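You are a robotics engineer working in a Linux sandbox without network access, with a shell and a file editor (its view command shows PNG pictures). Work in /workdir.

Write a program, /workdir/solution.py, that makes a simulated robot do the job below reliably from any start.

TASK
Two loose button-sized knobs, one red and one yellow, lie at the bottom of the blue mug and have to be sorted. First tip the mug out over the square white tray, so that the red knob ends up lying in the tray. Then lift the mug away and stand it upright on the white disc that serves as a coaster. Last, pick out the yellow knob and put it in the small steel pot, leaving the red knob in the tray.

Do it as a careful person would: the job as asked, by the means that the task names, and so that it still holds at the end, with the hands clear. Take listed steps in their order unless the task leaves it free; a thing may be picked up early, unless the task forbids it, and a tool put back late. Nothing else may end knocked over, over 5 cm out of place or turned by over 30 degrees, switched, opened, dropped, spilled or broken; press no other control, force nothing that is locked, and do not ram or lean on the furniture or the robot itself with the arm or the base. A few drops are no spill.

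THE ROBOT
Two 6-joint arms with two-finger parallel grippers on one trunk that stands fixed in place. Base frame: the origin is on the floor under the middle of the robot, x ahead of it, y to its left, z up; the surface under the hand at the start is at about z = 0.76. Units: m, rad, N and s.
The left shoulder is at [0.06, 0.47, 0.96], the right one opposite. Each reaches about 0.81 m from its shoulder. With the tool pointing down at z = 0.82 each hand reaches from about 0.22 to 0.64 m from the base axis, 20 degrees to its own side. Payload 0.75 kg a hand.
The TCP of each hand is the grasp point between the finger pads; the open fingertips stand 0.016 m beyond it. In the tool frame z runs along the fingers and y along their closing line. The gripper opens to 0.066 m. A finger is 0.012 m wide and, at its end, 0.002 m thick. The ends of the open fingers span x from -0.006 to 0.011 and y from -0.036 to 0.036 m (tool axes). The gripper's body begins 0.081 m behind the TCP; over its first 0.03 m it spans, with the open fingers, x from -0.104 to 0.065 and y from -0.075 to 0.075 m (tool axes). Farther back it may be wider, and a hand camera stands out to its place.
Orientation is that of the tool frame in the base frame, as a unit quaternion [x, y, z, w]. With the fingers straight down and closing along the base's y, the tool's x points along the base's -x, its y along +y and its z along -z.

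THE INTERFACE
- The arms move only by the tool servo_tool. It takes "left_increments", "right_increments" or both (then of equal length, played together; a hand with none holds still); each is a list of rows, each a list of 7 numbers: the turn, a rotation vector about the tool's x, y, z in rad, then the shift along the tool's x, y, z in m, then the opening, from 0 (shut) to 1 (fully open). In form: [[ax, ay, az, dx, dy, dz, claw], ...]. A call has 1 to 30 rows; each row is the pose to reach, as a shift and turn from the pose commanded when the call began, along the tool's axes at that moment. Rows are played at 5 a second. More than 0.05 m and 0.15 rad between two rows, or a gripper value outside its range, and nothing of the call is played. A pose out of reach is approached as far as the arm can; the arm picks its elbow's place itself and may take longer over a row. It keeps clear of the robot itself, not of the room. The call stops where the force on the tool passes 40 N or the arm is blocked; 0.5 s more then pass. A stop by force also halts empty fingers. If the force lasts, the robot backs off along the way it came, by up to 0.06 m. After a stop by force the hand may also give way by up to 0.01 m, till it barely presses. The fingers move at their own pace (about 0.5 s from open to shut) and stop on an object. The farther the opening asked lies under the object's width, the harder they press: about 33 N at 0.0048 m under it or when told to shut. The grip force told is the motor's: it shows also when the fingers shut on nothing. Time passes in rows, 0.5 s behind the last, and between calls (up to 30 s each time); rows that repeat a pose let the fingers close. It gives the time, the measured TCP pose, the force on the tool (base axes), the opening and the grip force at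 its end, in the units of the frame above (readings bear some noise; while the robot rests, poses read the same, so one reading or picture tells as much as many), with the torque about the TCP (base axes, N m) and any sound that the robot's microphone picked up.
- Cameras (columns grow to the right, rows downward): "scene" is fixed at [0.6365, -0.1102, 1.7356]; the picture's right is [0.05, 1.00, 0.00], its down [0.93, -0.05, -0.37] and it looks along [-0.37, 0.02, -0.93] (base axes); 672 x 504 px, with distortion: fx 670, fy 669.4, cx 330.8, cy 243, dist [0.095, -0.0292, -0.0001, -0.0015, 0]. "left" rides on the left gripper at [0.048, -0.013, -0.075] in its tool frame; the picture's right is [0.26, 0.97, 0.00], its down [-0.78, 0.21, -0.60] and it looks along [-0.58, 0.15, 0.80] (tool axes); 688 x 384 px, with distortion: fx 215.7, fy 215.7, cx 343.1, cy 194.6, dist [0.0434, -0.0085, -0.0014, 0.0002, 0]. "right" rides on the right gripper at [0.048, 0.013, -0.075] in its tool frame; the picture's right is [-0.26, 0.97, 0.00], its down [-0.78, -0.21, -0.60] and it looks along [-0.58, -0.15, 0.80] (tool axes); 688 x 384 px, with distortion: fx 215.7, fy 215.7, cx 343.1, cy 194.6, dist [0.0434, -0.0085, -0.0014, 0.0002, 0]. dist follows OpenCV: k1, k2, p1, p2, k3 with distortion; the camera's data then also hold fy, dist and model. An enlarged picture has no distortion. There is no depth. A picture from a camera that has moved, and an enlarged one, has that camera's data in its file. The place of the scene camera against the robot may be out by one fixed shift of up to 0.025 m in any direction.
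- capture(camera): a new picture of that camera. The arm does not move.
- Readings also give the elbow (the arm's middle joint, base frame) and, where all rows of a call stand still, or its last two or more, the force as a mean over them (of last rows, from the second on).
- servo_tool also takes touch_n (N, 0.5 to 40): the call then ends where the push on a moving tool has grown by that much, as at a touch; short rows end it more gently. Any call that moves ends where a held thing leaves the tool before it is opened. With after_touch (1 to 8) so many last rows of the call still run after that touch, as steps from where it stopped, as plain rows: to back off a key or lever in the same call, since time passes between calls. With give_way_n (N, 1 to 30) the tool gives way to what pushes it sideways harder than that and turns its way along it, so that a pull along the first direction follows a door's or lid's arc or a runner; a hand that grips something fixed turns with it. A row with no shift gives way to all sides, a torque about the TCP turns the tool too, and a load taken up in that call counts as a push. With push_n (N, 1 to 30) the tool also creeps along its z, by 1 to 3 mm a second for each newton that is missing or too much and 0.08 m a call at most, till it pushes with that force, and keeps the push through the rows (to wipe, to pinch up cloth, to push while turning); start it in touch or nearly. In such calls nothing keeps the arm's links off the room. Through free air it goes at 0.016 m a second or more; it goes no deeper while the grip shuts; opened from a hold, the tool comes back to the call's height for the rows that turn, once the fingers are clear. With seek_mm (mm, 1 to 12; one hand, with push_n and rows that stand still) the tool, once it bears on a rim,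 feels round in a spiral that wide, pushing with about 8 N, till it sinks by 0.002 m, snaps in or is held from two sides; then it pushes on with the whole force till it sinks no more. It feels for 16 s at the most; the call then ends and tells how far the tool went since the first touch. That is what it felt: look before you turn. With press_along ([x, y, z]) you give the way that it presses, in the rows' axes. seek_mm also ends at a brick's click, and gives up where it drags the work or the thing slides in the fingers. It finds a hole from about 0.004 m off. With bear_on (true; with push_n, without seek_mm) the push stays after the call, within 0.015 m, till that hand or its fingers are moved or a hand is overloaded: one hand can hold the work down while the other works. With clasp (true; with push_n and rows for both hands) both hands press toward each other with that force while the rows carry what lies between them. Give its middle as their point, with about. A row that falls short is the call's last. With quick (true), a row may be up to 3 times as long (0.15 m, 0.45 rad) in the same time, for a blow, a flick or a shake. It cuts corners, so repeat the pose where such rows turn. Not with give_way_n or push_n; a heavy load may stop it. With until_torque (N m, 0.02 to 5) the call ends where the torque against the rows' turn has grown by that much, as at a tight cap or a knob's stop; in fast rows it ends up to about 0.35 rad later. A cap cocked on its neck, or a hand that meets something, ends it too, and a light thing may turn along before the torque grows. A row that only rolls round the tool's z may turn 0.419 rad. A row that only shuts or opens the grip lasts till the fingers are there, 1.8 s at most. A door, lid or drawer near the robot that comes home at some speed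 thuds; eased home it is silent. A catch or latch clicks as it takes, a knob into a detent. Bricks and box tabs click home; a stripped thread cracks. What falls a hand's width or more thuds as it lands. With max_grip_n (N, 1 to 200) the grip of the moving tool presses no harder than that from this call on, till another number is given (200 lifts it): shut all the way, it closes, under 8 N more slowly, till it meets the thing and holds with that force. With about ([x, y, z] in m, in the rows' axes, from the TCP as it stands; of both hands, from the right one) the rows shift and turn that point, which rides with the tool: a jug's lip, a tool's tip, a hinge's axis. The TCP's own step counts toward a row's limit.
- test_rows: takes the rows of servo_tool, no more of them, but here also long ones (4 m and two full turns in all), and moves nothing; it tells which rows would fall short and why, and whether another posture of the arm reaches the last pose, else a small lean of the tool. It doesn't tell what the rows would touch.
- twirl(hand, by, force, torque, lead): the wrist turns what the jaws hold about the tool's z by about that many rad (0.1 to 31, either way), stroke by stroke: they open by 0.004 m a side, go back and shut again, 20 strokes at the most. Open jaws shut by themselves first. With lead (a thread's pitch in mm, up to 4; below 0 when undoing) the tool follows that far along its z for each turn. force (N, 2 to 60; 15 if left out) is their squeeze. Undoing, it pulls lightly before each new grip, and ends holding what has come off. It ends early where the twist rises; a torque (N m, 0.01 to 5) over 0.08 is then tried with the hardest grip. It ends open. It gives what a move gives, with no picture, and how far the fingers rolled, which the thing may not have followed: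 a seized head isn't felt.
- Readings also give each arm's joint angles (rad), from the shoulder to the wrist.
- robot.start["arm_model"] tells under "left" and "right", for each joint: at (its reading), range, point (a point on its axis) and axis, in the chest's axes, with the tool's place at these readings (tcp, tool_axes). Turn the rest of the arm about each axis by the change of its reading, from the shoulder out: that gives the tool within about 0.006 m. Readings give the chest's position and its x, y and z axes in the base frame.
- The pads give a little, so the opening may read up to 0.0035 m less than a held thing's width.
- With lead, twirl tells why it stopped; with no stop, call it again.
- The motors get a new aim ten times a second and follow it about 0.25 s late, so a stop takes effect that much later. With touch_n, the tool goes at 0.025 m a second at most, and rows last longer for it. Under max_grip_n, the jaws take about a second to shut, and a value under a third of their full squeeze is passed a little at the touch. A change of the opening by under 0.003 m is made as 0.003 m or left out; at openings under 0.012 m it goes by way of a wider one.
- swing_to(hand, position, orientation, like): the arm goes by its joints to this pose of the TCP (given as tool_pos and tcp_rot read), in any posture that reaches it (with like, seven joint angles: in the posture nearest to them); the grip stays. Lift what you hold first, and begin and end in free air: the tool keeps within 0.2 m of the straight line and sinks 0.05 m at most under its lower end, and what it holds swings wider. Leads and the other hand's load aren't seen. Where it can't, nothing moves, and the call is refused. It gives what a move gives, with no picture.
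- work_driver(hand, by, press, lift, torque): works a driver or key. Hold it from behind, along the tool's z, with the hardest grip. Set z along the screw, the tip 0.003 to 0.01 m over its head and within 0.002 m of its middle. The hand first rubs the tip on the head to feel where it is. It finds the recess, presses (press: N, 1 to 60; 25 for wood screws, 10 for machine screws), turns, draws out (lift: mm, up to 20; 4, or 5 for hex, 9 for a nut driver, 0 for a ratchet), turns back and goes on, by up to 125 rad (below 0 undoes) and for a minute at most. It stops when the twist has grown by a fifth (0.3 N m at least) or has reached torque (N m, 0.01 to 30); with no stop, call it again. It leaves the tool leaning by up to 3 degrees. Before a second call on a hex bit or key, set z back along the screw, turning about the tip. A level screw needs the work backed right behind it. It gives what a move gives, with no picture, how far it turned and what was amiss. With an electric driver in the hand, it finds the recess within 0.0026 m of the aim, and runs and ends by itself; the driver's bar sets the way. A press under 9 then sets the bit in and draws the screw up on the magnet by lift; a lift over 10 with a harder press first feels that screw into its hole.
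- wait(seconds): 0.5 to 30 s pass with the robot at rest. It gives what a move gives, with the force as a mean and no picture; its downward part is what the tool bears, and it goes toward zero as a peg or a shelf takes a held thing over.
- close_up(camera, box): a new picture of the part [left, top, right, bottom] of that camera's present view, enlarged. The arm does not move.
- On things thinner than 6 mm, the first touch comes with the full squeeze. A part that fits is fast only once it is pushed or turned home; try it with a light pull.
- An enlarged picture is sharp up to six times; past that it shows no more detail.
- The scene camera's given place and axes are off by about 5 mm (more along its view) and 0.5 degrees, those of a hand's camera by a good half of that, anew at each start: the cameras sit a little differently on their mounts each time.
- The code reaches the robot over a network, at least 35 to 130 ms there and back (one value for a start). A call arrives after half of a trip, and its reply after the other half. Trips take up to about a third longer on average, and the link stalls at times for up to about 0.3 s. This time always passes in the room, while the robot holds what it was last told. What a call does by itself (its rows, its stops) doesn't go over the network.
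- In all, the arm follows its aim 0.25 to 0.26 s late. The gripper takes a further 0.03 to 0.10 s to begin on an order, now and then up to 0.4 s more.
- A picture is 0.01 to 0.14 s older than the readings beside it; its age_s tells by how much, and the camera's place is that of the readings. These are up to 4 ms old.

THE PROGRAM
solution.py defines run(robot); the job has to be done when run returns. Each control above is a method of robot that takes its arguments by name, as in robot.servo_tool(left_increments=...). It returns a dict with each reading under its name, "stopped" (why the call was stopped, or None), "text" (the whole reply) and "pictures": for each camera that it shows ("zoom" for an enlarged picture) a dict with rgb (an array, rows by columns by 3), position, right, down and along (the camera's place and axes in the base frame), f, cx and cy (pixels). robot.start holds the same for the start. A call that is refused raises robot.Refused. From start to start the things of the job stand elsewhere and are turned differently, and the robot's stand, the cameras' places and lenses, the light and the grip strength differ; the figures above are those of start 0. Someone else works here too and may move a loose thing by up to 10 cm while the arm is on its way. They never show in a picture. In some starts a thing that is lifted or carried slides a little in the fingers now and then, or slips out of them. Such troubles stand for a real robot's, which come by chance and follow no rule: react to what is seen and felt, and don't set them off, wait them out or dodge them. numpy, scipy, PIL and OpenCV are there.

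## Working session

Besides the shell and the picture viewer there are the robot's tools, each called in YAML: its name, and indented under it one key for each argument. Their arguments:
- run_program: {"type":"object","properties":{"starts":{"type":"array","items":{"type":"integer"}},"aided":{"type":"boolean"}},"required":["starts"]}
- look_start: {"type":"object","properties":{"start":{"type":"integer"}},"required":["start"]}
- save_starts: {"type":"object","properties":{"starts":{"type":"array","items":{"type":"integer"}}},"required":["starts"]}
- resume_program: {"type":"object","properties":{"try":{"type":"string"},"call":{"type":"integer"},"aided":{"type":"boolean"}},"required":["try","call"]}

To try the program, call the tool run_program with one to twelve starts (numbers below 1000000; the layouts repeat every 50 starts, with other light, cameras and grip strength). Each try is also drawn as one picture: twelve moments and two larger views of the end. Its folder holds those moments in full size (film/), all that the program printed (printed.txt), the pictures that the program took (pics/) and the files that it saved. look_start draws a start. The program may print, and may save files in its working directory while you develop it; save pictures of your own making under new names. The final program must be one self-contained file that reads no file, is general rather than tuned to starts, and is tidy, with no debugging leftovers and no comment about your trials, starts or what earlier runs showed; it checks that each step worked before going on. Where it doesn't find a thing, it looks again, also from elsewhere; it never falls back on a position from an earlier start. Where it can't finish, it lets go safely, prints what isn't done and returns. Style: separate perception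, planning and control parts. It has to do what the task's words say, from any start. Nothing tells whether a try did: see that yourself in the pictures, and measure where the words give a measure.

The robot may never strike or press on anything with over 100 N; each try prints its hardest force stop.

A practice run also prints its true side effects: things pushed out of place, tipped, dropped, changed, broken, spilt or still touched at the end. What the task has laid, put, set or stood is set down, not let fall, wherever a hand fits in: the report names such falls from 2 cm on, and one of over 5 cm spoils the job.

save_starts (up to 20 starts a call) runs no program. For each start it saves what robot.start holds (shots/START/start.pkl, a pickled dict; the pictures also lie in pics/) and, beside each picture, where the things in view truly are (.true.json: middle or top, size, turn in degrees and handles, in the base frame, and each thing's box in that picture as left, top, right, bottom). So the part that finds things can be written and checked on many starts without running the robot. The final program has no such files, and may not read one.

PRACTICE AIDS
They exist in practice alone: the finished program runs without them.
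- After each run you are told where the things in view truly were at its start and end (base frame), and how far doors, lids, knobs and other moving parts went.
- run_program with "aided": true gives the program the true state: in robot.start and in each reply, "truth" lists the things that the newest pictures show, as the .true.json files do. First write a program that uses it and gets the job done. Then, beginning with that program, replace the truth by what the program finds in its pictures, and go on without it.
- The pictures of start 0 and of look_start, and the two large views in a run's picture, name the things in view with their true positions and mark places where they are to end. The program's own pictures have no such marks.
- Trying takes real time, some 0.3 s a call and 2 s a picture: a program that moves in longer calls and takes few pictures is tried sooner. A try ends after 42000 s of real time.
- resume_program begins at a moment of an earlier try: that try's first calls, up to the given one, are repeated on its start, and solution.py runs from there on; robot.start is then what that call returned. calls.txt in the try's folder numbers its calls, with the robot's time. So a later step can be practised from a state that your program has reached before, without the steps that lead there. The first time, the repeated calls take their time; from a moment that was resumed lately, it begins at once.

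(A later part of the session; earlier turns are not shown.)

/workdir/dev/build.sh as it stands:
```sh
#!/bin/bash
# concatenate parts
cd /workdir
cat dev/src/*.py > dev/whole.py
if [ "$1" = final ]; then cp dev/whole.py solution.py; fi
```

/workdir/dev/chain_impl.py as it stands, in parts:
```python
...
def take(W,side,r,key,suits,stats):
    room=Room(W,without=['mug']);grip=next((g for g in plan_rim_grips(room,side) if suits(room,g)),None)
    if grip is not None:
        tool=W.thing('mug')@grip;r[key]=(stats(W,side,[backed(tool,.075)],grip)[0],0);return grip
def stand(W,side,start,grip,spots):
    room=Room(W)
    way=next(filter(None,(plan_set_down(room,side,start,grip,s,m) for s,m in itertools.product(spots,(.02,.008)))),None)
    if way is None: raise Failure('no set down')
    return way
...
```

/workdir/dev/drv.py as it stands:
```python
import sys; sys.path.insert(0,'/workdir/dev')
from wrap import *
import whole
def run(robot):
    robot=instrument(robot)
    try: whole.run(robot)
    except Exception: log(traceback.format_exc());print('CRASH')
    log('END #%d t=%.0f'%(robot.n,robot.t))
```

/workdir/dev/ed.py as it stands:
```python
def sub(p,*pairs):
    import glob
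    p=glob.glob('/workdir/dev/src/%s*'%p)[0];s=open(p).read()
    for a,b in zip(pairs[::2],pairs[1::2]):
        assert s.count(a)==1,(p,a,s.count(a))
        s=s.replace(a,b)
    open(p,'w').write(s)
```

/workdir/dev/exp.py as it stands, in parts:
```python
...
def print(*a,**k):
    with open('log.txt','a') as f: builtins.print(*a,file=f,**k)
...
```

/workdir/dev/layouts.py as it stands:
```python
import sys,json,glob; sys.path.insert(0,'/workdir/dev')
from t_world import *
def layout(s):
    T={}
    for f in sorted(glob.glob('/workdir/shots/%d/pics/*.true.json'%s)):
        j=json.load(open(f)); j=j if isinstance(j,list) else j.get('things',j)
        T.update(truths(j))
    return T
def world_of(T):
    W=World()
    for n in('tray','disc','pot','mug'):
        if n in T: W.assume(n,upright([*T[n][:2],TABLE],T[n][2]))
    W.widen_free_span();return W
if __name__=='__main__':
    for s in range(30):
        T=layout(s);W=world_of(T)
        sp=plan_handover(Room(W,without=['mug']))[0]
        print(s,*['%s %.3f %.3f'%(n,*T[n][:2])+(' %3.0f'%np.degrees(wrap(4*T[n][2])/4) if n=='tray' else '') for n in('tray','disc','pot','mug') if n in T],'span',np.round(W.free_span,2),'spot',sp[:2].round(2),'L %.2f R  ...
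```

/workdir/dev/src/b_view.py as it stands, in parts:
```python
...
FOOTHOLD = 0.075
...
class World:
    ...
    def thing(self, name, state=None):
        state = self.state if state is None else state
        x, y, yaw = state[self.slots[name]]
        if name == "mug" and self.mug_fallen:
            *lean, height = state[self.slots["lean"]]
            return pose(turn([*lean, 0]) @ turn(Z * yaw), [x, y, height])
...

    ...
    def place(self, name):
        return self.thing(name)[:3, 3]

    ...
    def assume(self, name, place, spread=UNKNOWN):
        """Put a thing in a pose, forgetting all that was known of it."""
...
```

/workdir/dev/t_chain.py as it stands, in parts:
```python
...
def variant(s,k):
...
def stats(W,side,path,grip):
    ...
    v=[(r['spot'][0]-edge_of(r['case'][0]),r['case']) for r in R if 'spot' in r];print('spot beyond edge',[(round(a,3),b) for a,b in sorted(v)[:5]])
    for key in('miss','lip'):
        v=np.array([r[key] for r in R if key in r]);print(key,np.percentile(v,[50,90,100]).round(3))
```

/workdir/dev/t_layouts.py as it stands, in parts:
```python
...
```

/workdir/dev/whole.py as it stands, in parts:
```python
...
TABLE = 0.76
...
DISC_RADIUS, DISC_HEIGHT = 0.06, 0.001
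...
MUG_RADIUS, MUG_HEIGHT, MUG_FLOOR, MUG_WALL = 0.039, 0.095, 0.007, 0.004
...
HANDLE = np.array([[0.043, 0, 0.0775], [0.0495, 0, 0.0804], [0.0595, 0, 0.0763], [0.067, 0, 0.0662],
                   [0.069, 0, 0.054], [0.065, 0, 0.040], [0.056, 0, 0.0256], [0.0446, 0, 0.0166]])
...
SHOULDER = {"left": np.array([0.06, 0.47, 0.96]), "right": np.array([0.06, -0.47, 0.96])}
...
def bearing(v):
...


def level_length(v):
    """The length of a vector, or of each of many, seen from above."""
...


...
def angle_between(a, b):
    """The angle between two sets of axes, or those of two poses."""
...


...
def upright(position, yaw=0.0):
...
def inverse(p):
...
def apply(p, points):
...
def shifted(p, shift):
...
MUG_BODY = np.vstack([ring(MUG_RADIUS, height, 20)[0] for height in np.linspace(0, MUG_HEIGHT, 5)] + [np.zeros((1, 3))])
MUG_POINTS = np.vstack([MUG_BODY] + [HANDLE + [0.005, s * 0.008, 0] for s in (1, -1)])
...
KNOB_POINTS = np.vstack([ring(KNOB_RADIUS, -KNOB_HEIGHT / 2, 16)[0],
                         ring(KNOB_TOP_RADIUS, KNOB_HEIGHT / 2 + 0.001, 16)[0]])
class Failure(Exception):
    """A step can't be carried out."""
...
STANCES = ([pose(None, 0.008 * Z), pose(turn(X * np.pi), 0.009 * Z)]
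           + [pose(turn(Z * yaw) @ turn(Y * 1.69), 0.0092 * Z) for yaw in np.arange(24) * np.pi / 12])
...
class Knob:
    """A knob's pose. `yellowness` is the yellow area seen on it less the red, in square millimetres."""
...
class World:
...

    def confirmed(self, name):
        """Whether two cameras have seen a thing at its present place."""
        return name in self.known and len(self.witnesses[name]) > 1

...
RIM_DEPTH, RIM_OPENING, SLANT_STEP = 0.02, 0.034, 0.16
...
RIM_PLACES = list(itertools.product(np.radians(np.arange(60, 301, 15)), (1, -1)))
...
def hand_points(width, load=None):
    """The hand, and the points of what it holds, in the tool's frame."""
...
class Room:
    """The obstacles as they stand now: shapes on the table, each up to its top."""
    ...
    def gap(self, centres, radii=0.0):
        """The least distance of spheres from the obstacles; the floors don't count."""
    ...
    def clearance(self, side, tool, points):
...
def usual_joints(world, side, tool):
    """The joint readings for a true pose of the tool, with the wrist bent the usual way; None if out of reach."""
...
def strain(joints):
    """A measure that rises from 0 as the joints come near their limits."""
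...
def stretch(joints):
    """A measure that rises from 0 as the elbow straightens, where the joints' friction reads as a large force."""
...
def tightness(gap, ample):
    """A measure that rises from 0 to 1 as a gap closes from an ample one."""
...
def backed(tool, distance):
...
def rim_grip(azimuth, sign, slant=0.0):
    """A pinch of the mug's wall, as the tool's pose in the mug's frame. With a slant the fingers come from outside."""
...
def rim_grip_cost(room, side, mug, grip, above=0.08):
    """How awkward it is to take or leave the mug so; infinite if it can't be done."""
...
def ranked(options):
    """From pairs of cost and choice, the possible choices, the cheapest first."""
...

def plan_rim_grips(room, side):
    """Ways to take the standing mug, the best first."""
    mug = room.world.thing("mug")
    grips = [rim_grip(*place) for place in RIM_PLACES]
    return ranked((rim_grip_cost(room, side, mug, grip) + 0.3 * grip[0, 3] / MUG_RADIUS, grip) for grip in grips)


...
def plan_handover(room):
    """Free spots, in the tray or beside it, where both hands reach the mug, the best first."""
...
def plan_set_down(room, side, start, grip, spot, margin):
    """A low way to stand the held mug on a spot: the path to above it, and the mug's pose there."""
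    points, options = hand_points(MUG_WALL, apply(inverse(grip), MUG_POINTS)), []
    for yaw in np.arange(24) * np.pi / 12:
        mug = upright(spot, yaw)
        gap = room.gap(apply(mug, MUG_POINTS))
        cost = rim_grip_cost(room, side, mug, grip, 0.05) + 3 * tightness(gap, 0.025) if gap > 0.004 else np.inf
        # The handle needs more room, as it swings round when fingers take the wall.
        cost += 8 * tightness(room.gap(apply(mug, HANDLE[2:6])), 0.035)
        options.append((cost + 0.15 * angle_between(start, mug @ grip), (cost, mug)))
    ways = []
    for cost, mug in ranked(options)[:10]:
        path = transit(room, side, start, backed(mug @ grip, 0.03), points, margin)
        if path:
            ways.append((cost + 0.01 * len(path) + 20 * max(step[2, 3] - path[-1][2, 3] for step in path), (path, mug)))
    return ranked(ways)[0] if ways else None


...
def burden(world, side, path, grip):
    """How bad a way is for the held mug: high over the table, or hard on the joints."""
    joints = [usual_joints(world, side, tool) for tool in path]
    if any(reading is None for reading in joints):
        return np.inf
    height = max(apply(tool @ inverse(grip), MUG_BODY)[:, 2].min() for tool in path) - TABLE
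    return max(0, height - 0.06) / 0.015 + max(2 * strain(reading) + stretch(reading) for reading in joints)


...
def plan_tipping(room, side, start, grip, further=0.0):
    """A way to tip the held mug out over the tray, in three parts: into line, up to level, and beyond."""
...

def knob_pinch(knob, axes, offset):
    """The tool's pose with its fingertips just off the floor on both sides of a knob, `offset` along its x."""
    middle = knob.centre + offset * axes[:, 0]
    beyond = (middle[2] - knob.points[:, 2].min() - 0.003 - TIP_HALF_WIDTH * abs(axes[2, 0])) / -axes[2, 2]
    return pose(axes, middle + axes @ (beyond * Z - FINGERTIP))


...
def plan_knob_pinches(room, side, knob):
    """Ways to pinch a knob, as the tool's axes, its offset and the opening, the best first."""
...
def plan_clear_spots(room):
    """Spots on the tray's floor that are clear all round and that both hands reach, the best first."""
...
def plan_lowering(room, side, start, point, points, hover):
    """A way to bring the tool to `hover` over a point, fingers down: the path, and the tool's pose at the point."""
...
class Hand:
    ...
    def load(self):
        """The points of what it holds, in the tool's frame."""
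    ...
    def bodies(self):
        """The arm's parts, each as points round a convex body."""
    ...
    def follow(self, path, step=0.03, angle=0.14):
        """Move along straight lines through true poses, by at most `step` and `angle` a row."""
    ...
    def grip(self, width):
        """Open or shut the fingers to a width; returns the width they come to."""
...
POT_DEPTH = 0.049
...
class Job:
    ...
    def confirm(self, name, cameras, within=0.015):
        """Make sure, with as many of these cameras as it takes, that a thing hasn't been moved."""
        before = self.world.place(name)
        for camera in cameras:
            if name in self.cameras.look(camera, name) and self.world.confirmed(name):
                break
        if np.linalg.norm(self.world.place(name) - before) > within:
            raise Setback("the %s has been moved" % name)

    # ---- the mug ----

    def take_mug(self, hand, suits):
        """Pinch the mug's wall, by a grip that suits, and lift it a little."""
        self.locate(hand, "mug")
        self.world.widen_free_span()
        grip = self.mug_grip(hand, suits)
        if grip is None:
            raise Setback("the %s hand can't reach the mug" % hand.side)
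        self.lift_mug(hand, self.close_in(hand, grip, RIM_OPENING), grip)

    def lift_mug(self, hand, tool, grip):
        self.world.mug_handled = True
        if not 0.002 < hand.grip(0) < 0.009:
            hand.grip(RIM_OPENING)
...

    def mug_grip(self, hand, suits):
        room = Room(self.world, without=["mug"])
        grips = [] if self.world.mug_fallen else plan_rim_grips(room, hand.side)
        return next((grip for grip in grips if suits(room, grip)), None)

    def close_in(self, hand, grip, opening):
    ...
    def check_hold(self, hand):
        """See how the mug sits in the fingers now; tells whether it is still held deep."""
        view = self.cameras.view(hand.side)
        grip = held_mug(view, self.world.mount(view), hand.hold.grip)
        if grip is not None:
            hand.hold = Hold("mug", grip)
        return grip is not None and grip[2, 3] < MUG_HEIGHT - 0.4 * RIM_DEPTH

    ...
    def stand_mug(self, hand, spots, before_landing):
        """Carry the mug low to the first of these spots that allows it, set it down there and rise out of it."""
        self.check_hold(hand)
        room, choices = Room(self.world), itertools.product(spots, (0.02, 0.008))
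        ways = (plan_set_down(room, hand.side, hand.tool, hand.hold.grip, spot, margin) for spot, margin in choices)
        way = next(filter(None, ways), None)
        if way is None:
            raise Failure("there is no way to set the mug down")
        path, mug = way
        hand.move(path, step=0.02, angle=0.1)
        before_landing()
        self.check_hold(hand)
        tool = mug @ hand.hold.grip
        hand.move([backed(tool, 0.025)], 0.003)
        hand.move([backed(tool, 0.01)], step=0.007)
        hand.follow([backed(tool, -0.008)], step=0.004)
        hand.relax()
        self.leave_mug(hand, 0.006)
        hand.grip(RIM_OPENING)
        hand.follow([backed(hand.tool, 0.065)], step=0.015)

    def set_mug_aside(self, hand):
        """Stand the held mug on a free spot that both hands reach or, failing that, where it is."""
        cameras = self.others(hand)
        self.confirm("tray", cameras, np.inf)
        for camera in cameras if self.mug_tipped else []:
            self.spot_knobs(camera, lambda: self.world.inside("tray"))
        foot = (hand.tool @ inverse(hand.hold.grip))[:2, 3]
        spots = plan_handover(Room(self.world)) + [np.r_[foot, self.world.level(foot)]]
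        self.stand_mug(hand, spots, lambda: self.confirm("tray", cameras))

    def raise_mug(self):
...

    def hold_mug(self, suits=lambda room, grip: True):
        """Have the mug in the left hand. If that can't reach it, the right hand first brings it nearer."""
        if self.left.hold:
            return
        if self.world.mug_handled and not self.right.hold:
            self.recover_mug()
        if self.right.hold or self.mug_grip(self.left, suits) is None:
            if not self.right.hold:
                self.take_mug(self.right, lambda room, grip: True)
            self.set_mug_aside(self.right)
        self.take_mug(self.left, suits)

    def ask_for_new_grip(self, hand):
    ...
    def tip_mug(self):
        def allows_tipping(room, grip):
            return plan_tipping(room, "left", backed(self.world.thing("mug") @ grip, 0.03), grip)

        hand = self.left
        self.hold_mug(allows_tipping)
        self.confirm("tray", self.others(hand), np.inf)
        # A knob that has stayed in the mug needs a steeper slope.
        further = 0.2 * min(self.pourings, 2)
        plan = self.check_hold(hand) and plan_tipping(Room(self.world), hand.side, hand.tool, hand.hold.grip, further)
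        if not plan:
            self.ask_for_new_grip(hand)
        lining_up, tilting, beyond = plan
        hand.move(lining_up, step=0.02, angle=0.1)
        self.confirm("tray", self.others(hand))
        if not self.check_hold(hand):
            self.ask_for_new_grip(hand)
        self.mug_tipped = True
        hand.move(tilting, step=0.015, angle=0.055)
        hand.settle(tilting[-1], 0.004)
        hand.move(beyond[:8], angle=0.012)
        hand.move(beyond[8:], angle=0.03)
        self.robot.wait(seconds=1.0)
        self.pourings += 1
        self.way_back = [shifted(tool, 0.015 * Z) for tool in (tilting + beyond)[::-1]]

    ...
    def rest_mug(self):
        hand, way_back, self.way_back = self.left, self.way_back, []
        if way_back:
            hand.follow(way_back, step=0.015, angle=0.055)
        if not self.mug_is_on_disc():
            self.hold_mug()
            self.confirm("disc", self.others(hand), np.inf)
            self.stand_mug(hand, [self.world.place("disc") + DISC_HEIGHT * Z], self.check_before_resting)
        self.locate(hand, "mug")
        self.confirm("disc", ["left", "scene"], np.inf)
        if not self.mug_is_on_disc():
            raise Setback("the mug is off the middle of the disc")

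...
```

```bash
cd /workdir && cat > /tmp/d49.py <<'EOF'
import sys,time; sys.path.insert(0,'/workdir/dev')
import t_chain
from t_chain import *
import chain_impl
from chain_impl import *
np.set_printoptions(precision=3,suppress=True)
W=world_of(variant(49,0));W.edge=.27;r={}
print(W.free_span)
tips=lambda room,g: plan_tipping(room,'left',backed(W.thing('mug')@g,.03),g)
g=take(W,'right',r,'takeR',lambda *a:True,stats)
start=backed(W.thing('mug')@g,.03);W.known.discard('mug')
sp=plan_handover(Room(W));print(np.array(sp))
path,mug=stand(W,'right',start,g,sp);print('handover',mug[:3,3],np.degrees(bearing(mug[:3,0])),stats(W,'right',path,g))
W.assume('mug',mug)
t=time.time();grip=take(W,'left',r,'takeL',tips,stats);print('grip az',np.degrees(bearing(grip[:3,3])),r,time.time()-t)
start=backed(W.thing('mug')@grip,.03);W.known.discard('mug')
t=time.time();plan=plan_tipping(Room(W),'left',start,grip);print([np.round(stats(W,'left',p,grip),3) for p in plan],time.time()-t)
room=Room(W);spot=W.place('disc')+DISC_HEIGHT*Z
for yaw in np.arange(24)*np.pi/12:
    m=upright(spot,yaw);tool=m@grip
    q=[usual_joints(W,'left',backed(tool,d)) for d in(0,.03,.05)]
    print(round(np.degrees(yaw)),'gap %.3f'%room.gap(apply(m,MUG_POINTS)),'hand %.3f'%room.clearance('left',tool,hand_points(RIM_OPENING)),[None if x is None else round(x[2],2) for x in q],rim_grip_cost(room,'left',m,grip,.05), q[0] if q[0] is not None else '')
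EOF
python3 /tmp/d49.py
```

```text
[np.float64(0.3), np.float64(0.5437)]
[[ 0.34   0.02   0.76 ]
 [ 0.34   0.04   0.76 ]
 [ 0.35   0.04   0.76 ]
 [ 0.36  -0.     0.76 ]
 [ 0.36   0.04   0.76 ]
 [ 0.36   0.05   0.76 ]
 [ 0.37   0.05   0.76 ]
 [ 0.36  -0.12   0.763]
 [ 0.4   -0.12   0.763]
 [ 0.43  -0.12   0.763]]
handover [0.34 0.02 0.76] 90.0 (np.float64(1.1035718545412585), np.float64(0.05097982435208337), np.float64(0.07000000000000006))
grip az 135.0 {'takeR': (np.float64(1.8760758310630972), 0), 'takeL': (np.float64(0.9819644165228394), 0)} 0.8387105464935303
[array([1.067, 0.036, 0.07 ]), array([1.121, 0.058, 0.076]), array([1.164, 0.083, 0.107])] 0.792952299118042
0 gap -0.010 hand 0.032 [np.float64(0.74), np.float64(0.68), np.float64(0.62)] 3.654204818471812 [ 0.822  0.976  0.737  0.     1.429 -1.534]
15 gap -0.010 hand 0.038 [np.float64(0.72), np.float64(0.65), np.float64(0.59)] 4.176065748139586 [ 0.838  0.987  0.716  0.     1.439 -1.256]
30 gap -0.004 hand 0.051 [np.float64(0.66), np.float64(0.59), np.float64(0.51)] 5.866753636388091 [ 0.853  1.015  0.66   0.     1.467 -0.98 ]
45 gap 0.006 hand 0.068 [np.float64(0.56), np.float64(0.46), np.float64(0.33)] inf [ 0.865  1.067  0.558  0.     1.516 -0.706]
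60 gap 0.020 hand 0.063 [np.float64(0.35), None, None] inf [ 0.874  1.169  0.355  0.     1.617 -0.435]
75 gap 0.025 hand 0.051 [None, None, None] inf 
90 gap 0.025 hand 0.042 [None, None, None] inf 
105 gap 0.025 hand 0.035 [None, None, None] inf 
120 gap 0.025 hand 0.032 [None, None, None] inf 
135 gap 0.024 hand 0.031 [None, None, None] inf 
150 gap 0.024 hand 0.032 [None, None, None] inf 
165 gap 0.025 hand 0.023 [None, None, None] inf 
180 gap 0.025 hand 0.012 [None, None, None] inf 
195 gap 0.025 hand 0.004 [None, None, None] inf 
210 gap 0.025 hand 0.001 [None, None, None] inf 
225 gap 0.019 hand 0.001 [None, None, None] inf 
240 gap 0.010 hand 0.001 [None, None, None] inf 
255 gap 0.004 hand 0.002 [None, None, None] inf 
270 gap 0.004 hand 0.010 [None, None, None] inf 
285 gap 0.011 hand 0.020 [None, None, None] inf 
300 gap 0.020 hand 0.034 [np.float64(0.43), None, None] inf [ 0.768  1.132  0.43   0.     1.58  -2.635]
315 gap 0.006 hand 0.038 [np.float64(0.59), np.float64(0.5), np.float64(0.4)] inf [ 0.778  1.051  0.591  0.     1.5   -2.364]
330 gap -0.004 hand 0.032 [np.float64(0.68), np.float64(0.61), np.float64(0.54)] 5.255523479635598 [ 0.79   1.006  0.678  0.     1.457 -2.089]
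345 gap -0.010 hand 0.035 [np.float64(0.72), np.float64(0.66), np.float64(0.6)] 3.9511922723237793 [ 0.806  0.982  0.725  0.     1.435 -1.812]
```

```bash
cd /workdir && python3 - <<'EOF'
import sys; sys.path.insert(0,'dev')
from ed import sub
sub('c_','''def plan_rim_grips(room, side):
    """Ways to take the standing mug, the best first."""
    mug = room.world.thing("mug")
    grips = [rim_grip(*place) for place in RIM_PLACES]
    return ranked((rim_grip_cost(room, side, mug, grip) + 0.3 * grip[0, 3] / MUG_RADIUS, grip) for grip in grips)
''','''def standing_poses(room, side, grip, spot):
    """The poses in which the mug, so held, can be left on a spot, each after its cost."""
    for yaw in np.arange(24) * np.pi / 12:
        mug = upright(spot, yaw)
        gap = room.gap(apply(mug, MUG_POINTS))
        cost = rim_grip_cost(room, side, mug, grip, 0.05) + 3 * tightness(gap, 0.025) if gap > 0.004 else np.inf
        if np.isfinite(cost):
            # The handle needs more room, as it swings round when fingers take the wall.
            yield cost + 8 * tightness(room.gap(apply(mug, HANDLE[2:6])), 0.035), mug


def plan_rim_grips(room, side, destination=None):
    """Ways to take the standing mug, the best first; with a destination, the best for leaving it there too."""
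    options = []
    for grip in (rim_grip(*place) for place in RIM_PLACES):
        cost = rim_grip_cost(room, side, room.world.thing("mug"), grip) + 0.3 * grip[0, 3] / MUG_RADIUS
        if np.isfinite(cost) and destination is not None:
            cost += min((later for later, _ in standing_poses(room, side, grip, destination)), default=30)
        options.append((cost, grip))
    return ranked(options)
''',
'''    points, options = hand_points(MUG_WALL, apply(inverse(grip), MUG_POINTS)), []
    for yaw in np.arange(24) * np.pi / 12:
        mug = upright(spot, yaw)
        gap = room.gap(apply(mug, MUG_POINTS))
        cost = rim_grip_cost(room, side, mug, grip, 0.05) + 3 * tightness(gap, 0.025) if gap > 0.004 else np.inf
        # The handle needs more room, as it swings round when fingers take the wall.
        cost += 8 * tightness(room.gap(apply(mug, HANDLE[2:6])), 0.035)
        options.append((cost + 0.15 * angle_between(start, mug @ grip), (cost, mug)))
    ways = []
''','''    points, ways = hand_points(MUG_WALL, apply(inverse(grip), MUG_POINTS)), []
    options = [(cost + 0.15 * angle_between(start, mug @ grip), (cost, mug))
               for cost, mug in standing_poses(room, side, grip, spot)]
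''')
sub('e_','''        room = Room(self.world, without=["mug"])
        grips = [] if self.world.mug_fallen else plan_rim_grips(room, hand.side)
''','''        room, destination = Room(self.world, without=["mug"]), self.coaster if hand is self.left else None
        grips = [] if self.world.mug_fallen else plan_rim_grips(room, hand.side, destination)
''',
'''    # ---- the mug ----

''','''    # ---- the mug ----

    @property
    def coaster(self):
        return self.world.place("disc") + DISC_HEIGHT * Z

''',
'''        """Carry the mug low to the first of these spots that allows it, set it down there and rise out of it."""
''','''        """Carry the mug low to the first of these spots that allows it and leave it there; tells whether one does."""
''',
'''        if way is None:
            raise Failure("there is no way to set the mug down")
        path, mug = way
''','''        if way is None:
            return False
        path, mug = way
''',
'''        hand.follow([backed(hand.tool, 0.065)], step=0.015)
''','''        hand.follow([backed(hand.tool, 0.065)], step=0.015)
        return True
''',
'''        self.stand_mug(hand, spots, lambda: self.confirm("tray", cameras))
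''','''        if not self.stand_mug(hand, spots, lambda: self.confirm("tray", cameras)):
            raise Failure("there is no way to set the mug down")
''',
'''            self.stand_mug(hand, [self.world.place("disc") + DISC_HEIGHT * Z], self.check_before_resting)
''','''            if not self.stand_mug(hand, [self.coaster], self.check_before_resting):
                self.ask_for_new_grip(hand)
''')
s=open('dev/chain_impl.py').read()
s=s.replace("plan_rim_grips(room,side) if","plan_rim_grips(room,side,W.place('disc')+DISC_HEIGHT*Z if side=='left' else None) if")
s+='''    W.assume('mug',mug)
    spot=plan_clear_spots(Room(W))[0];knob=Knob(shifted(STANCES[0],spot),0);W.knobs=[]
    r['shift']=[level_length(spot-x) for x in SHOULDER.values()]
    P=plan_knob_pinches(Room(W),'left',knob)
    if not P: raise Failure('L cannot reach clear spot')
    t=knob_pinch(knob,P[0].axes,P[0].offset);r['pinch_elbow']=usual_joints(W,'left',backed(t,.045))[2]
    pts=hand_points(.02,apply(inverse(inverse(knob.place)@t),KNOB_POINTS))
    if plan_lowering(Room(W),'left',backed(t,.035),W.place('pot')+POT_DEPTH*Z,pts,.08) is None: raise Failure('no way to pot')
    if not plan_knob_pinches(Room(W),'right',knob): raise Failure('R cannot reach clear spot')
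'''
open('dev/chain_impl.py','w').write(s)
s=open('dev/t_chain.py').read()
s=s.replace("    for key in('miss','lip'):","    print('pinch elbow',sorted((round(float(r['pinch_elbow']),2),r['case']) for r in R if 'pinch_elbow' in r)[:8])\n    for key in('hgap','dgap'): print(key,np.percentile([r[key] for r in R if key in r],[0,10,50]).round(3))\n    for key in('miss','lip'):")
open('dev/t_chain.py','w').write(s)
EOF
grep -n "for n,f in list(vars(whole.Job)" -A2 dev/wrap.py | head -3 >/dev/null; dev/build.sh; awk 'length>120' dev/whole.py; time timeout 570 python3 dev/t_chain.py e2 1
```

```text
cases 50 time med 3.9 max 40.2 fails []
takeR   n=50 elbow min 1.08 p10 1.59 med 1.81 n<.8: 0 | height med 0.000 p90 0.000 max 0.000 n>.07: 0 worst (12, 0) (0, 0)
carry   n=50 elbow min 0.65 p10 1.03 med 1.26 n<.8: 1 | height med 0.050 p90 0.098 max 0.099 n>.07: 14 worst (20, 0) (20, 0)
takeL   n=50 elbow min 0.95 p10 0.97 med 1.02 n<.8: 0 | height med 0.000 p90 0.000 max 0.000 n>.07: 0 worst (0, 0) (0, 0)
line    n=50 elbow min 0.96 p10 1.04 med 1.10 n<.8: 0 | height med 0.058 p90 0.058 max 0.101 n>.07: 3 worst (44, 0) (20, 0)
tilt    n=50 elbow min 0.96 p10 1.07 med 1.23 n<.8: 0 | height med 0.058 p90 0.061 max 0.092 n>.07: 4 worst (44, 0) (6, 0)
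beyond  n=50 elbow min 1.14 p10 1.19 med 1.43 n<.8: 0 | height med 0.074 p90 0.099 max 0.129 n>.07: 32 worst (4, 0) (0, 0)
disc    n=50 elbow min 0.66 p10 1.01 med 1.19 n<.8: 1 | height med 0.073 p90 0.074 max 0.107 n>.07: 36 worst (49, 0) (36, 0)
carry mug middle beyond edge pct 0/10/25/50 [0.056 0.069 0.08  0.09 ] n<.03: 0 n<0: 0
line mug middle beyond edge pct 0/10/25/50 [-0.005  0.048  0.06   0.086] n<.03: 3 n<0: 1
tilt mug middle beyond edge pct 0/10/25/50 [0.001 0.052 0.066 0.1  ] n<.03: 3 n<0: 0
beyond mug middle beyond edge pct 0/10/25/50 [0.064 0.078 0.112 0.139] n<.03: 0 n<0: 0
disc mug middle beyond edge pct 0/10/25/50 [0.001 0.052 0.075 0.116] n<.03: 3 n<0: 0
spot beyond edge [(np.float64(0.06), (5, 0)), (np.float64(0.06), (15, 0)), (np.float64(0.06), (16, 0)), (np.float64(0.06), (22, 0)), (np.float64(0.06), (20, 0))]
pinch elbow [(0.89, (38, 0)), (0.97, (6, 0)), (0.97, (12, 0)), (1.0, (32, 0)), (1.01, (20, 0)), (1.02, (45, 0)), (1.07, (14, 0)), (1.07, (29, 0))]
hgap [0.038 0.06  0.205]
dgap [0.036 0.057 0.091]
miss [0.025 0.036 0.074]
lip [0.049 0.062 0.088]
real	2m37.893s
user	5m9.024s
sys	0m0.147s
```

```bash
cd /workdir && cat > /tmp/g.py <<'EOF'
import sys,time; sys.path.insert(0,'/workdir/dev')
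from t_chain import *
from chain_impl import *
np.set_printoptions(precision=1,suppress=True,linewidth=220)
for s in (0,20,22,30,36,38,44,49):
    W=world_of(variant(s,0));W.known.discard('mug');room=Room(W);spot=W.place('disc')+DISC_HEIGHT*Z
    print(s,np.array([min((c for c,_ in standing_poses(room,'left',rim_grip(*p),spot)),default=30) for p in RIM_PLACES]))
A={r['case']:r for r in pickle.load(open('/tmp/chain_e1.pkl','rb'))};B={r['case']:r for r in pickle.load(open('/tmp/chain_e2.pkl','rb'))}
for c in A:
    a,b=A[c],B[c]
    if abs(a['lip']-b['lip'])>.004 or abs(a['miss']-b['miss'])>.01: print(c,'lip %.3f %.3f miss %.3f %.3f edge %.3f %.3f t %.0f %.0f'%(a['lip'],b['lip'],a['miss'],b['miss'],a['line'][2],b['line'][2],a['t'],b['t']))
print([(c,round(r['t'])) for c,r in B.items() if r['t']>12])
EOF
python3 /tmp/g.py
```

```text
0 [0.  0.  0.  0.  0.4 0.  0.4 0.  0.  0.  0.  0.  0.  0.  0.  0.  0.  0.  0.  0.  0.  0.  0.  0.  0.  0.  0.  0.  0.  0.  0.  0.1 0.  0.1]
20 [0. 0. 0. 0. 0. 0. 0. 0. 0. 0. 0. 0. 0. 0. 0. 0. 0. 0. 0. 0. 0. 0. 0. 0. 0. 0. 0. 0. 0. 0. 0. 0. 0. 0.]
22 [0. 0. 0. 0. 0. 0. 0. 0. 0. 0. 0. 0. 0. 0. 0. 0. 0. 0. 0. 0. 0. 0. 0. 0. 0. 0. 0. 0. 0. 0. 0. 0. 0. 0.]
30 [0.  0.  0.  0.  0.  0.  0.  0.  0.  0.  0.  0.  0.  0.  0.  0.  0.  0.  0.  0.  0.1 0.1 0.1 0.1 0.  0.1 0.  0.  0.  0.  0.  0.  0.  0. ]
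36 [0. 0. 0. 0. 0. 0. 0. 0. 0. 0. 0. 0. 0. 0. 0. 0. 0. 0. 0. 0. 0. 0. 0. 0. 0. 0. 0. 0. 0. 0. 0. 0. 0. 0.]
38 [0. 0. 0. 0. 0. 0. 0. 0. 0. 0. 0. 0. 0. 0. 0. 0. 0. 0. 0. 0. 0. 0. 0. 0. 0. 0. 0. 0. 0. 0. 0. 0. 0. 0.]
44 [0. 0. 0. 0. 0. 0. 0. 0. 0. 0. 0. 0. 0. 0. 0. 0. 0. 0. 0. 0. 0. 0. 0. 0. 0. 0. 0. 0. 0. 0. 0. 0. 0. 0.]
49 [ 3.7  3.7  4.   4.   4.5  4.5  6.2  6.2 10.3 10.3 30.  30.   9.7  9.7  5.6  5.6  4.3  4.3  4.   4.   4.5  4.5  6.1  6.1  5.9  5.9  4.6  4.6  4.   4.   3.7  3.7  3.7  3.7]
(0, 0) lip 0.057 0.088 miss 0.017 0.015 edge 0.018 0.080 t 2 14
(2, 0) lip 0.057 0.041 miss 0.017 0.026 edge 0.042 0.100 t 10 4
(15, 0) lip 0.057 0.041 miss 0.030 0.024 edge 0.035 0.060 t 11 3
(24, 0) lip 0.058 0.041 miss 0.010 0.025 edge 0.043 0.064 t 9 3
(27, 0) lip 0.056 0.041 miss 0.026 0.025 edge 0.038 0.080 t 12 3
(46, 0) lip 0.058 0.045 miss 0.012 0.005 edge 0.049 0.090 t 6 4
[((0, 0), 14), ((6, 0), 13), ((10, 0), 16), ((17, 0), 16), ((25, 0), 40), ((26, 0), 14)]
```

```bash
cd /workdir && python3 - <<'EOF'
import sys; sys.path.insert(0,'dev')
from ed import sub
sub('c_','''    """How bad a way is for the held mug: high over the table, or hard on the joints."""
''','''    """How bad a way is for the held mug: high over the table, near its edge, or hard on the joints."""
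''',
'''    height = max(apply(tool @ inverse(grip), MUG_BODY)[:, 2].min() for tool in path) - TABLE
    return max(0, height - 0.06) / 0.015 + max(2 * strain(reading) + stretch(reading) for reading in joints)
''','''    bodies = np.array([apply(tool @ inverse(grip), MUG_BODY) for tool in path])
    height, overhang = bodies[..., 2].min(axis=1).max() - TABLE, world.free_span[0] - bodies[..., 0].min()
    effort = max(2 * strain(reading) + stretch(reading) for reading in joints)
    return max(0, height - 0.05) / 0.015 + max(0, overhang) / 0.03 + effort
''',
'''def knob_pinch(knob, axes, offset):''','''def tipping_cost(room, grip):
    """How bad a grip of the standing mug is for tipping it out with the left hand; infinite if it won't do."""
    plan = plan_tipping(room, "left", backed(room.world.thing("mug") @ grip, 0.03), grip)
    return burden(room.world, "left", sum(plan, [])[3:], grip) if plan else np.inf


def plan_mug_grip(room, side, to_tip):
    """The best grip for a hand to take the standing mug by, or None. The left hand has to bring it to the disc."""
    grips = plan_rim_grips(room, side, room.world.coaster if side == "left" else None)
    costs = ((0.1 * rank + (tipping_cost(room, grip) if to_tip else 0), grip) for rank, grip in enumerate(grips))
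    options = ranked(itertools.islice((option for option in costs if np.isfinite(option[0])), 4))
    return options[0] if options else None


def knob_pinch(knob, axes, offset):''')
sub('b_','''    def confirmed(self, name):''','''    @property
    def coaster(self):
        """Where the mug is to stand."""
        return self.place("disc") + DISC_HEIGHT * Z

    def confirmed(self, name):''')
sub('e_','''    @property
    def coaster(self):
        return self.world.place("disc") + DISC_HEIGHT * Z

''','',
'[self.coaster]','[self.world.coaster]',
'''    def take_mug(self, hand, suits):
        """Pinch the mug's wall, by a grip that suits, and lift it a little."""
''','''    def take_mug(self, hand, to_tip=False):
        """Pinch the mug's wall and lift it a little."""
''',
'grip = self.mug_grip(hand, suits)','grip = self.mug_grip(hand, to_tip)',
'''    def mug_grip(self, hand, suits):
        room, destination = Room(self.world, without=["mug"]), self.coaster if hand is self.left else None
        grips = [] if self.world.mug_fallen else plan_rim_grips(room, hand.side, destination)
        return next((grip for grip in grips if suits(room, grip)), None)
''','''    def mug_grip(self, hand, to_tip):
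        return None if self.world.mug_fallen else plan_mug_grip(Room(self.world, without=["mug"]), hand.side, to_tip)
''',
'def hold_mug(self, suits=lambda room, grip: True):','def hold_mug(self, to_tip=False):',
'self.mug_grip(self.left, suits) is None','self.mug_grip(self.left, to_tip) is None',
'self.take_mug(self.right, lambda room, grip: True)','self.take_mug(self.right)',
'self.take_mug(self.left, suits)','self.take_mug(self.left, to_tip)',
'''        def allows_tipping(room, grip):
            return plan_tipping(room, "left", backed(self.world.thing("mug") @ grip, 0.03), grip)

        hand = self.left
        self.hold_mug(allows_tipping)
''','''        hand = self.left
        self.hold_mug(to_tip=True)
''')
s=open('dev/chain_impl.py').read()
a=s.index("    room=Room(W,without=['mug']);grip=next");b=s.index("    if grip is not None:")
s=s[:a]+"    grip=plan_mug_grip(Room(W,without=['mug']),side,side=='left')\n"+s[b:]
open('dev/chain_impl.py','w').write(s)
EOF
dev/build.sh; awk 'length>120' dev/whole.py; time python3 dev/t_chain.py e3 1
```

```text
cases 50 time med 10.5 max 54.7 fails []
takeR   n=50 elbow min 1.08 p10 1.59 med 1.81 n<.8: 0 | height med 0.000 p90 0.000 max 0.000 n>.07: 0 worst (12, 0) (0, 0)
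carry   n=50 elbow min 0.65 p10 1.03 med 1.26 n<.8: 1 | height med 0.050 p90 0.098 max 0.099 n>.07: 14 worst (20, 0) (20, 0)
takeL   n=50 elbow min 0.91 p10 0.98 med 1.03 n<.8: 0 | height med 0.000 p90 0.000 max 0.000 n>.07: 0 worst (0, 0) (0, 0)
line    n=50 elbow min 0.96 p10 1.02 med 1.10 n<.8: 0 | height med 0.041 p90 0.055 max 0.101 n>.07: 2 worst (45, 0) (20, 0)
tilt    n=50 elbow min 0.96 p10 1.03 med 1.20 n<.8: 0 | height med 0.052 p90 0.058 max 0.080 n>.07: 3 worst (45, 0) (36, 0)
beyond  n=50 elbow min 1.14 p10 1.21 med 1.48 n<.8: 0 | height med 0.072 p90 0.096 max 0.099 n>.07: 29 worst (20, 0) (36, 0)
disc    n=50 elbow min 0.68 p10 0.99 med 1.17 n<.8: 1 | height med 0.059 p90 0.073 max 0.100 n>.07: 9 worst (49, 0) (14, 0)
carry mug middle beyond edge pct 0/10/25/50 [0.056 0.069 0.08  0.09 ] n<.03: 0 n<0: 0
line mug middle beyond edge pct 0/10/25/50 [0.056 0.06  0.076 0.09 ] n<.03: 0 n<0: 0
tilt mug middle beyond edge pct 0/10/25/50 [0.063 0.077 0.095 0.116] n<.03: 0 n<0: 0
beyond mug middle beyond edge pct 0/10/25/50 [0.066 0.092 0.112 0.135] n<.03: 0 n<0: 0
disc mug middle beyond edge pct 0/10/25/50 [0.072 0.092 0.111 0.127] n<.03: 0 n<0: 0
spot beyond edge [(np.float64(0.06), (5, 0)), (np.float64(0.06), (15, 0)), (np.float64(0.06), (16, 0)), (np.float64(0.06), (22, 0)), (np.float64(0.06), (20, 0))]
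pinch elbow [(0.89, (38, 0)), (0.97, (6, 0)), (0.97, (12, 0)), (1.0, (32, 0)), (1.01, (20, 0)), (1.02, (45, 0)), (1.07, (14, 0)), (1.07, (29, 0))]
hgap [0.038 0.06  0.205]
dgap [0.036 0.057 0.089]
miss [0.025 0.028 0.065]
lip [0.041 0.061 0.072]
real	5m19.240s
user	10m23.878s
sys	0m0.158s
```

```bash
cd /workdir && cp dev/drv.py solution.py
(nohup python3 dev/t_chain.py e4 1 $(for s in 49 38 16 20 5 22 0 12 37 11; do for k in 1 4 5 8; do echo -n "$s,$k "; done; done) > /tmp/e4.txt 2>&1 &)
```

```text
(no output)
```

run_program:
  starts: [49,99,149]
  aided: true

```text
start 49: the program ran to its end; ended at 222 s after 132 calls; force stops 0; side effects: none; picture: runs/051_start49/film.png
truly, at the start (base frame, m): mug middle [0.48, -0.439, 0.807], turned -29.0 degrees; badge tub middle [0.375, -0.18, 0.775], turned -172.0 degrees; spare knob middle [0.454, -0.425, 0.775], turned -29.0 degrees; badge tub top [0.375, -0.18, 0.763], turned -172.0 degrees; blank disc middle [0.48, 0.02, 0.761], turned -90.0 degrees; spare knob middle [0.474, -0.435, 0.775], turned -29.0 degrees; cleaning pot middle [0.406, 0.151, 0.803], turned -137.0 degrees; cassette recorder rewind key middle [0.58, 0.005, 0.819], slid to -0.0 (shut 0.0, open 0.003); cassette recorder forward key middle [0.58, -0.026, 0.819], slid to -0.0 (shut 0.0, open 0.003); cassette recorder play key middle [0.58, 0.036, 0.819], slid to -0.0 (shut 0.0, open 0.003); cassette recorder stop key middle [0.58, -0.057, 0.819], slid to -0.0 (shut 0.0, open 0.003); cassette recorder record key middle [0.58, 0.067, 0.819], slid to -0.0 (shut 0.0, open 0.003); cassette recorder level knob middle [0.633, -0.051, 0.825], turned to 135.0 degrees (shut 0.0, open 270.0); cell tester test key middle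 [0.582, 0.142, 0.799], slid to -0.0 (shut 0.0, open 0.003); mixer fifth channel fader middle [0.604, -0.381, 0.829], slid to 0.0 (shut 0.0, open 0.066); cell tester lid middle [0.603, 0.19, 0.82], turned to -0.0 degrees (shut 0.0, open 100.0)
truly, at the end (base frame, m): mug middle [0.479, 0.027, 0.809], turned 59.0 degrees; badge tub middle [0.375, -0.18, 0.775], turned -172.0 degrees; spare knob middle [0.273, -0.219, 0.773], turned -104.0 degrees; badge tub top [0.375, -0.18, 0.763], turned -172.0 degrees; blank disc middle [0.476, 0.016, 0.761], turned -89.0 degrees; spare knob middle [0.392, 0.164, 0.772], turned 98.0 degrees; cleaning pot middle [0.406, 0.151, 0.803], turned -137.0 degrees
truly, parts that move: cassette recorder rewind key slides from 0 (shut) to 3 (open) mm: -0 at the start, -0 to -0 on the way, -0 at the end; cassette recorder forward key slides from 0 (shut) to 3 (open) mm: -0 at the start, -0 to -0 on the way, -0 at the end; cassette recorder play key slides from 0 (shut) to 3 (open) mm: -0 at the start, -0 to -0 on the way, -0 at the end; cassette recorder stop key slides from 0 (shut) to 3 (open) mm: -0 at the start, -0 to -0 on the way, -0 at the end; cassette recorder record key slides from 0 (shut) to 3 (open) mm: -0 at the start, -0 to -0 on the way, -0 at the end; cassette recorder level knob turns from 0 (shut) to 270 (open) degrees: 135 at the start, 135 to 135 on the way, 135 at the end; cell tester test key slides from 0 (shut) to 3 (open) mm: -0 at the start, -0 to -0 on the way, -0 at the end; mixer fifth channel fader slides from 0 (shut) to 66 (open) mm: 0 at the start, 0 to 0 on the way, 0 at the end

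start 99: the program ran to its end; ended at 368 s after 202 calls; force stops 0; side effects: none; picture: runs/051_start99/film.png
truly, at the start (base frame, m): mug middle [0.48, -0.439, 0.807], turned -29.0 degrees; badge tub middle [0.375, -0.18, 0.775], turned -172.0 degrees; spare knob middle [0.454, -0.425, 0.775], turned -29.0 degrees; badge tub top [0.375, -0.18, 0.763], turned -172.0 degrees; blank disc middle [0.48, 0.02, 0.761], turned -90.0 degrees; spare knob middle [0.474, -0.435, 0.775], turned -29.0 degrees; cleaning pot middle [0.406, 0.151, 0.803], turned -137.0 degrees; desk headphones lead middle [0.483, 0.583, 0.763]; desk headphones middle [0.52, 0.63, 0.797], turned 90.0 degrees; charging pad middle [0.64, 0.335, 0.766], turned -90.0 degrees; mixer fifth channel fader middle [0.604, -0.381, 0.829], slid to 0.0 (shut 0.0, open 0.066); mixer fourth channel fader middle [0.604, -0.327, 0.829], slid to 0.0 (shut 0.0, open 0.066); cell tester lid middle [0.603, 0.19, 0.82], turned to -0.0 degrees (shut 0.0, open 100.0); mixer sixth channel fader middle [0.604, -0.435, 0.829], slid to 0.0 (shut 0.0, open 0.066); mixer third channel fader middle [0.604, -0.273, 0.829], slid to 0.0 (shut 0.0, open 0.066); mixer second channel fader middle [0.604, -0.219, 0.829], slid to 0.0 (shut 0.0, open 0.066)
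truly, at the end (base frame, m): mug middle [0.352, 0.024, 0.807], turned 44.0 degrees; badge tub middle [0.418, -0.25, 0.775], turned -172.0 degrees; spare knob middle [0.336, 0.002, 0.775], turned 41.0 degrees; badge tub top [0.418, -0.25, 0.763], turned -172.0 degrees; blank disc middle [0.48, 0.02, 0.761], turned -90.0 degrees; spare knob middle [0.355, 0.015, 0.775], turned 34.0 degrees; cleaning pot middle [0.406, 0.151, 0.803], turned -137.0 degrees
truly, parts that move: mixer fifth channel fader slides from 0 (shut) to 66 (open) mm: 0 at the start, 0 to 0 on the way, 0 at the end; mixer fourth channel fader slides from 0 (shut) to 66 (open) mm: 0 at the start, 0 to 0 on the way, 0 at the end; cell tester lid turns from 0 (shut) to 100 (open) degrees: -0 at the start, -0 to -0 on the way, -0 at the end; mixer sixth channel fader slides from 0 (shut) to 66 (open) mm: 0 at the start, 0 to 0 on the way, 0 at the end; mixer third channel fader slides from 0 (shut) to 66 (open) mm: 0 at the start, 0 to 0 on the way, 0 at the end; mixer second channel fader slides from 0 (shut) to 66 (open) mm: 0 at the start, 0 to 0 on the way, 0 at the end; cassette recorder stop key slides from 0 (shut) to 3 (open) mm: -0 at the start, -0 to -0 on the way, -0 at the end; cassette recorder forward key slides from 0 (shut) to 3 (open) mm: -0 at the start, -0 to -0 on the way, -0 at the end

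start 149: the program ran to its end; ended at 235 s after 140 calls; force stops 1, the hardest at 40 N; side effects: none; picture: runs/051_start149/film.png
truly, at the start (base frame, m): mug middle [0.48, -0.439, 0.807], turned -29.0 degrees; badge tub middle [0.375, -0.18, 0.775], turned -172.0 degrees; badge tub top [0.375, -0.18, 0.763], turned -172.0 degrees; blank disc middle [0.48, 0.02, 0.761], turned -90.0 degrees; spare knob middle [0.474, -0.435, 0.775], turned -29.0 degrees; cleaning pot middle [0.406, 0.151, 0.803], turned -137.0 degrees; desk headphones lead middle [0.483, 0.584, 0.763]; mixer sixth channel fader middle [0.604, -0.435, 0.829], slid to 0.0 (shut 0.0, open 0.066); desk headphones middle [0.52, 0.63, 0.797], turned 90.0 degrees; mixer fifth channel fader middle [0.604, -0.381, 0.829], slid to 0.0 (shut 0.0, open 0.066); mixer fourth channel fader middle [0.604, -0.327, 0.829], slid to 0.0 (shut 0.0, open 0.066); mixer third channel fader middle [0.604, -0.273, 0.829], slid to 0.0 (shut 0.0, open 0.066); drum machine first step key middle [0.579, -0.646, 0.808], slid to -0.0 (shut 0.0, open 0.003); mixer main fader middle [0.67, -0.518, 0.829], slid to 0.066 (shut 0.0, open 0.066); charging pad middle [0.64, 0.335, 0.766], turned -90.0 degrees; mixer second channel fader middle [0.604, -0.219, 0.829], slid to 0.0 (shut 0.0, open 0.066)
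truly, at the end (base frame, m): mug middle [0.486, 0.035, 0.809], turned 76.0 degrees; badge tub middle [0.375, -0.18, 0.775], turned -172.0 degrees; spare knob middle [0.286, -0.146, 0.773], turned -128.0 degrees; badge tub top [0.375, -0.18, 0.763], turned -172.0 degrees; blank disc middle [0.481, 0.019, 0.761], turned -90.0 degrees; spare knob middle [0.396, 0.17, 0.773], turned -84.0 degrees; cleaning pot middle [0.406, 0.151, 0.803], turned -137.0 degrees
truly, parts that move: mixer sixth channel fader slides from 0 (shut) to 66 (open) mm: 0 at the start, 0 to 0 on the way, 0 at the end; mixer fifth channel fader slides from 0 (shut) to 66 (open) mm: 0 at the start, 0 to 0 on the way, 0 at the end; mixer fourth channel fader slides from 0 (shut) to 66 (open) mm: 0 at the start, 0 to 0 on the way, 0 at the end; mixer third channel fader slides from 0 (shut) to 66 (open) mm: 0 at the start, 0 to 0 on the way, 0 at the end; drum machine first step key slides from 0 (shut) to 3 (open) mm: -0 at the start, -0 to -0 on the way, -0 at the end; mixer main fader slides from 0 (shut) to 66 (open) mm: 66 at the start, 66 to 66 on the way, 66 at the end; mixer second channel fader slides from 0 (shut) to 66 (open) mm: 0 at the start, 0 to 0 on the way, 0 at the end; drum machine second step key slides from 0 (shut) to 3 (open) mm: -0 at the start, -0 to -0 on the way, -0 at the end
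```

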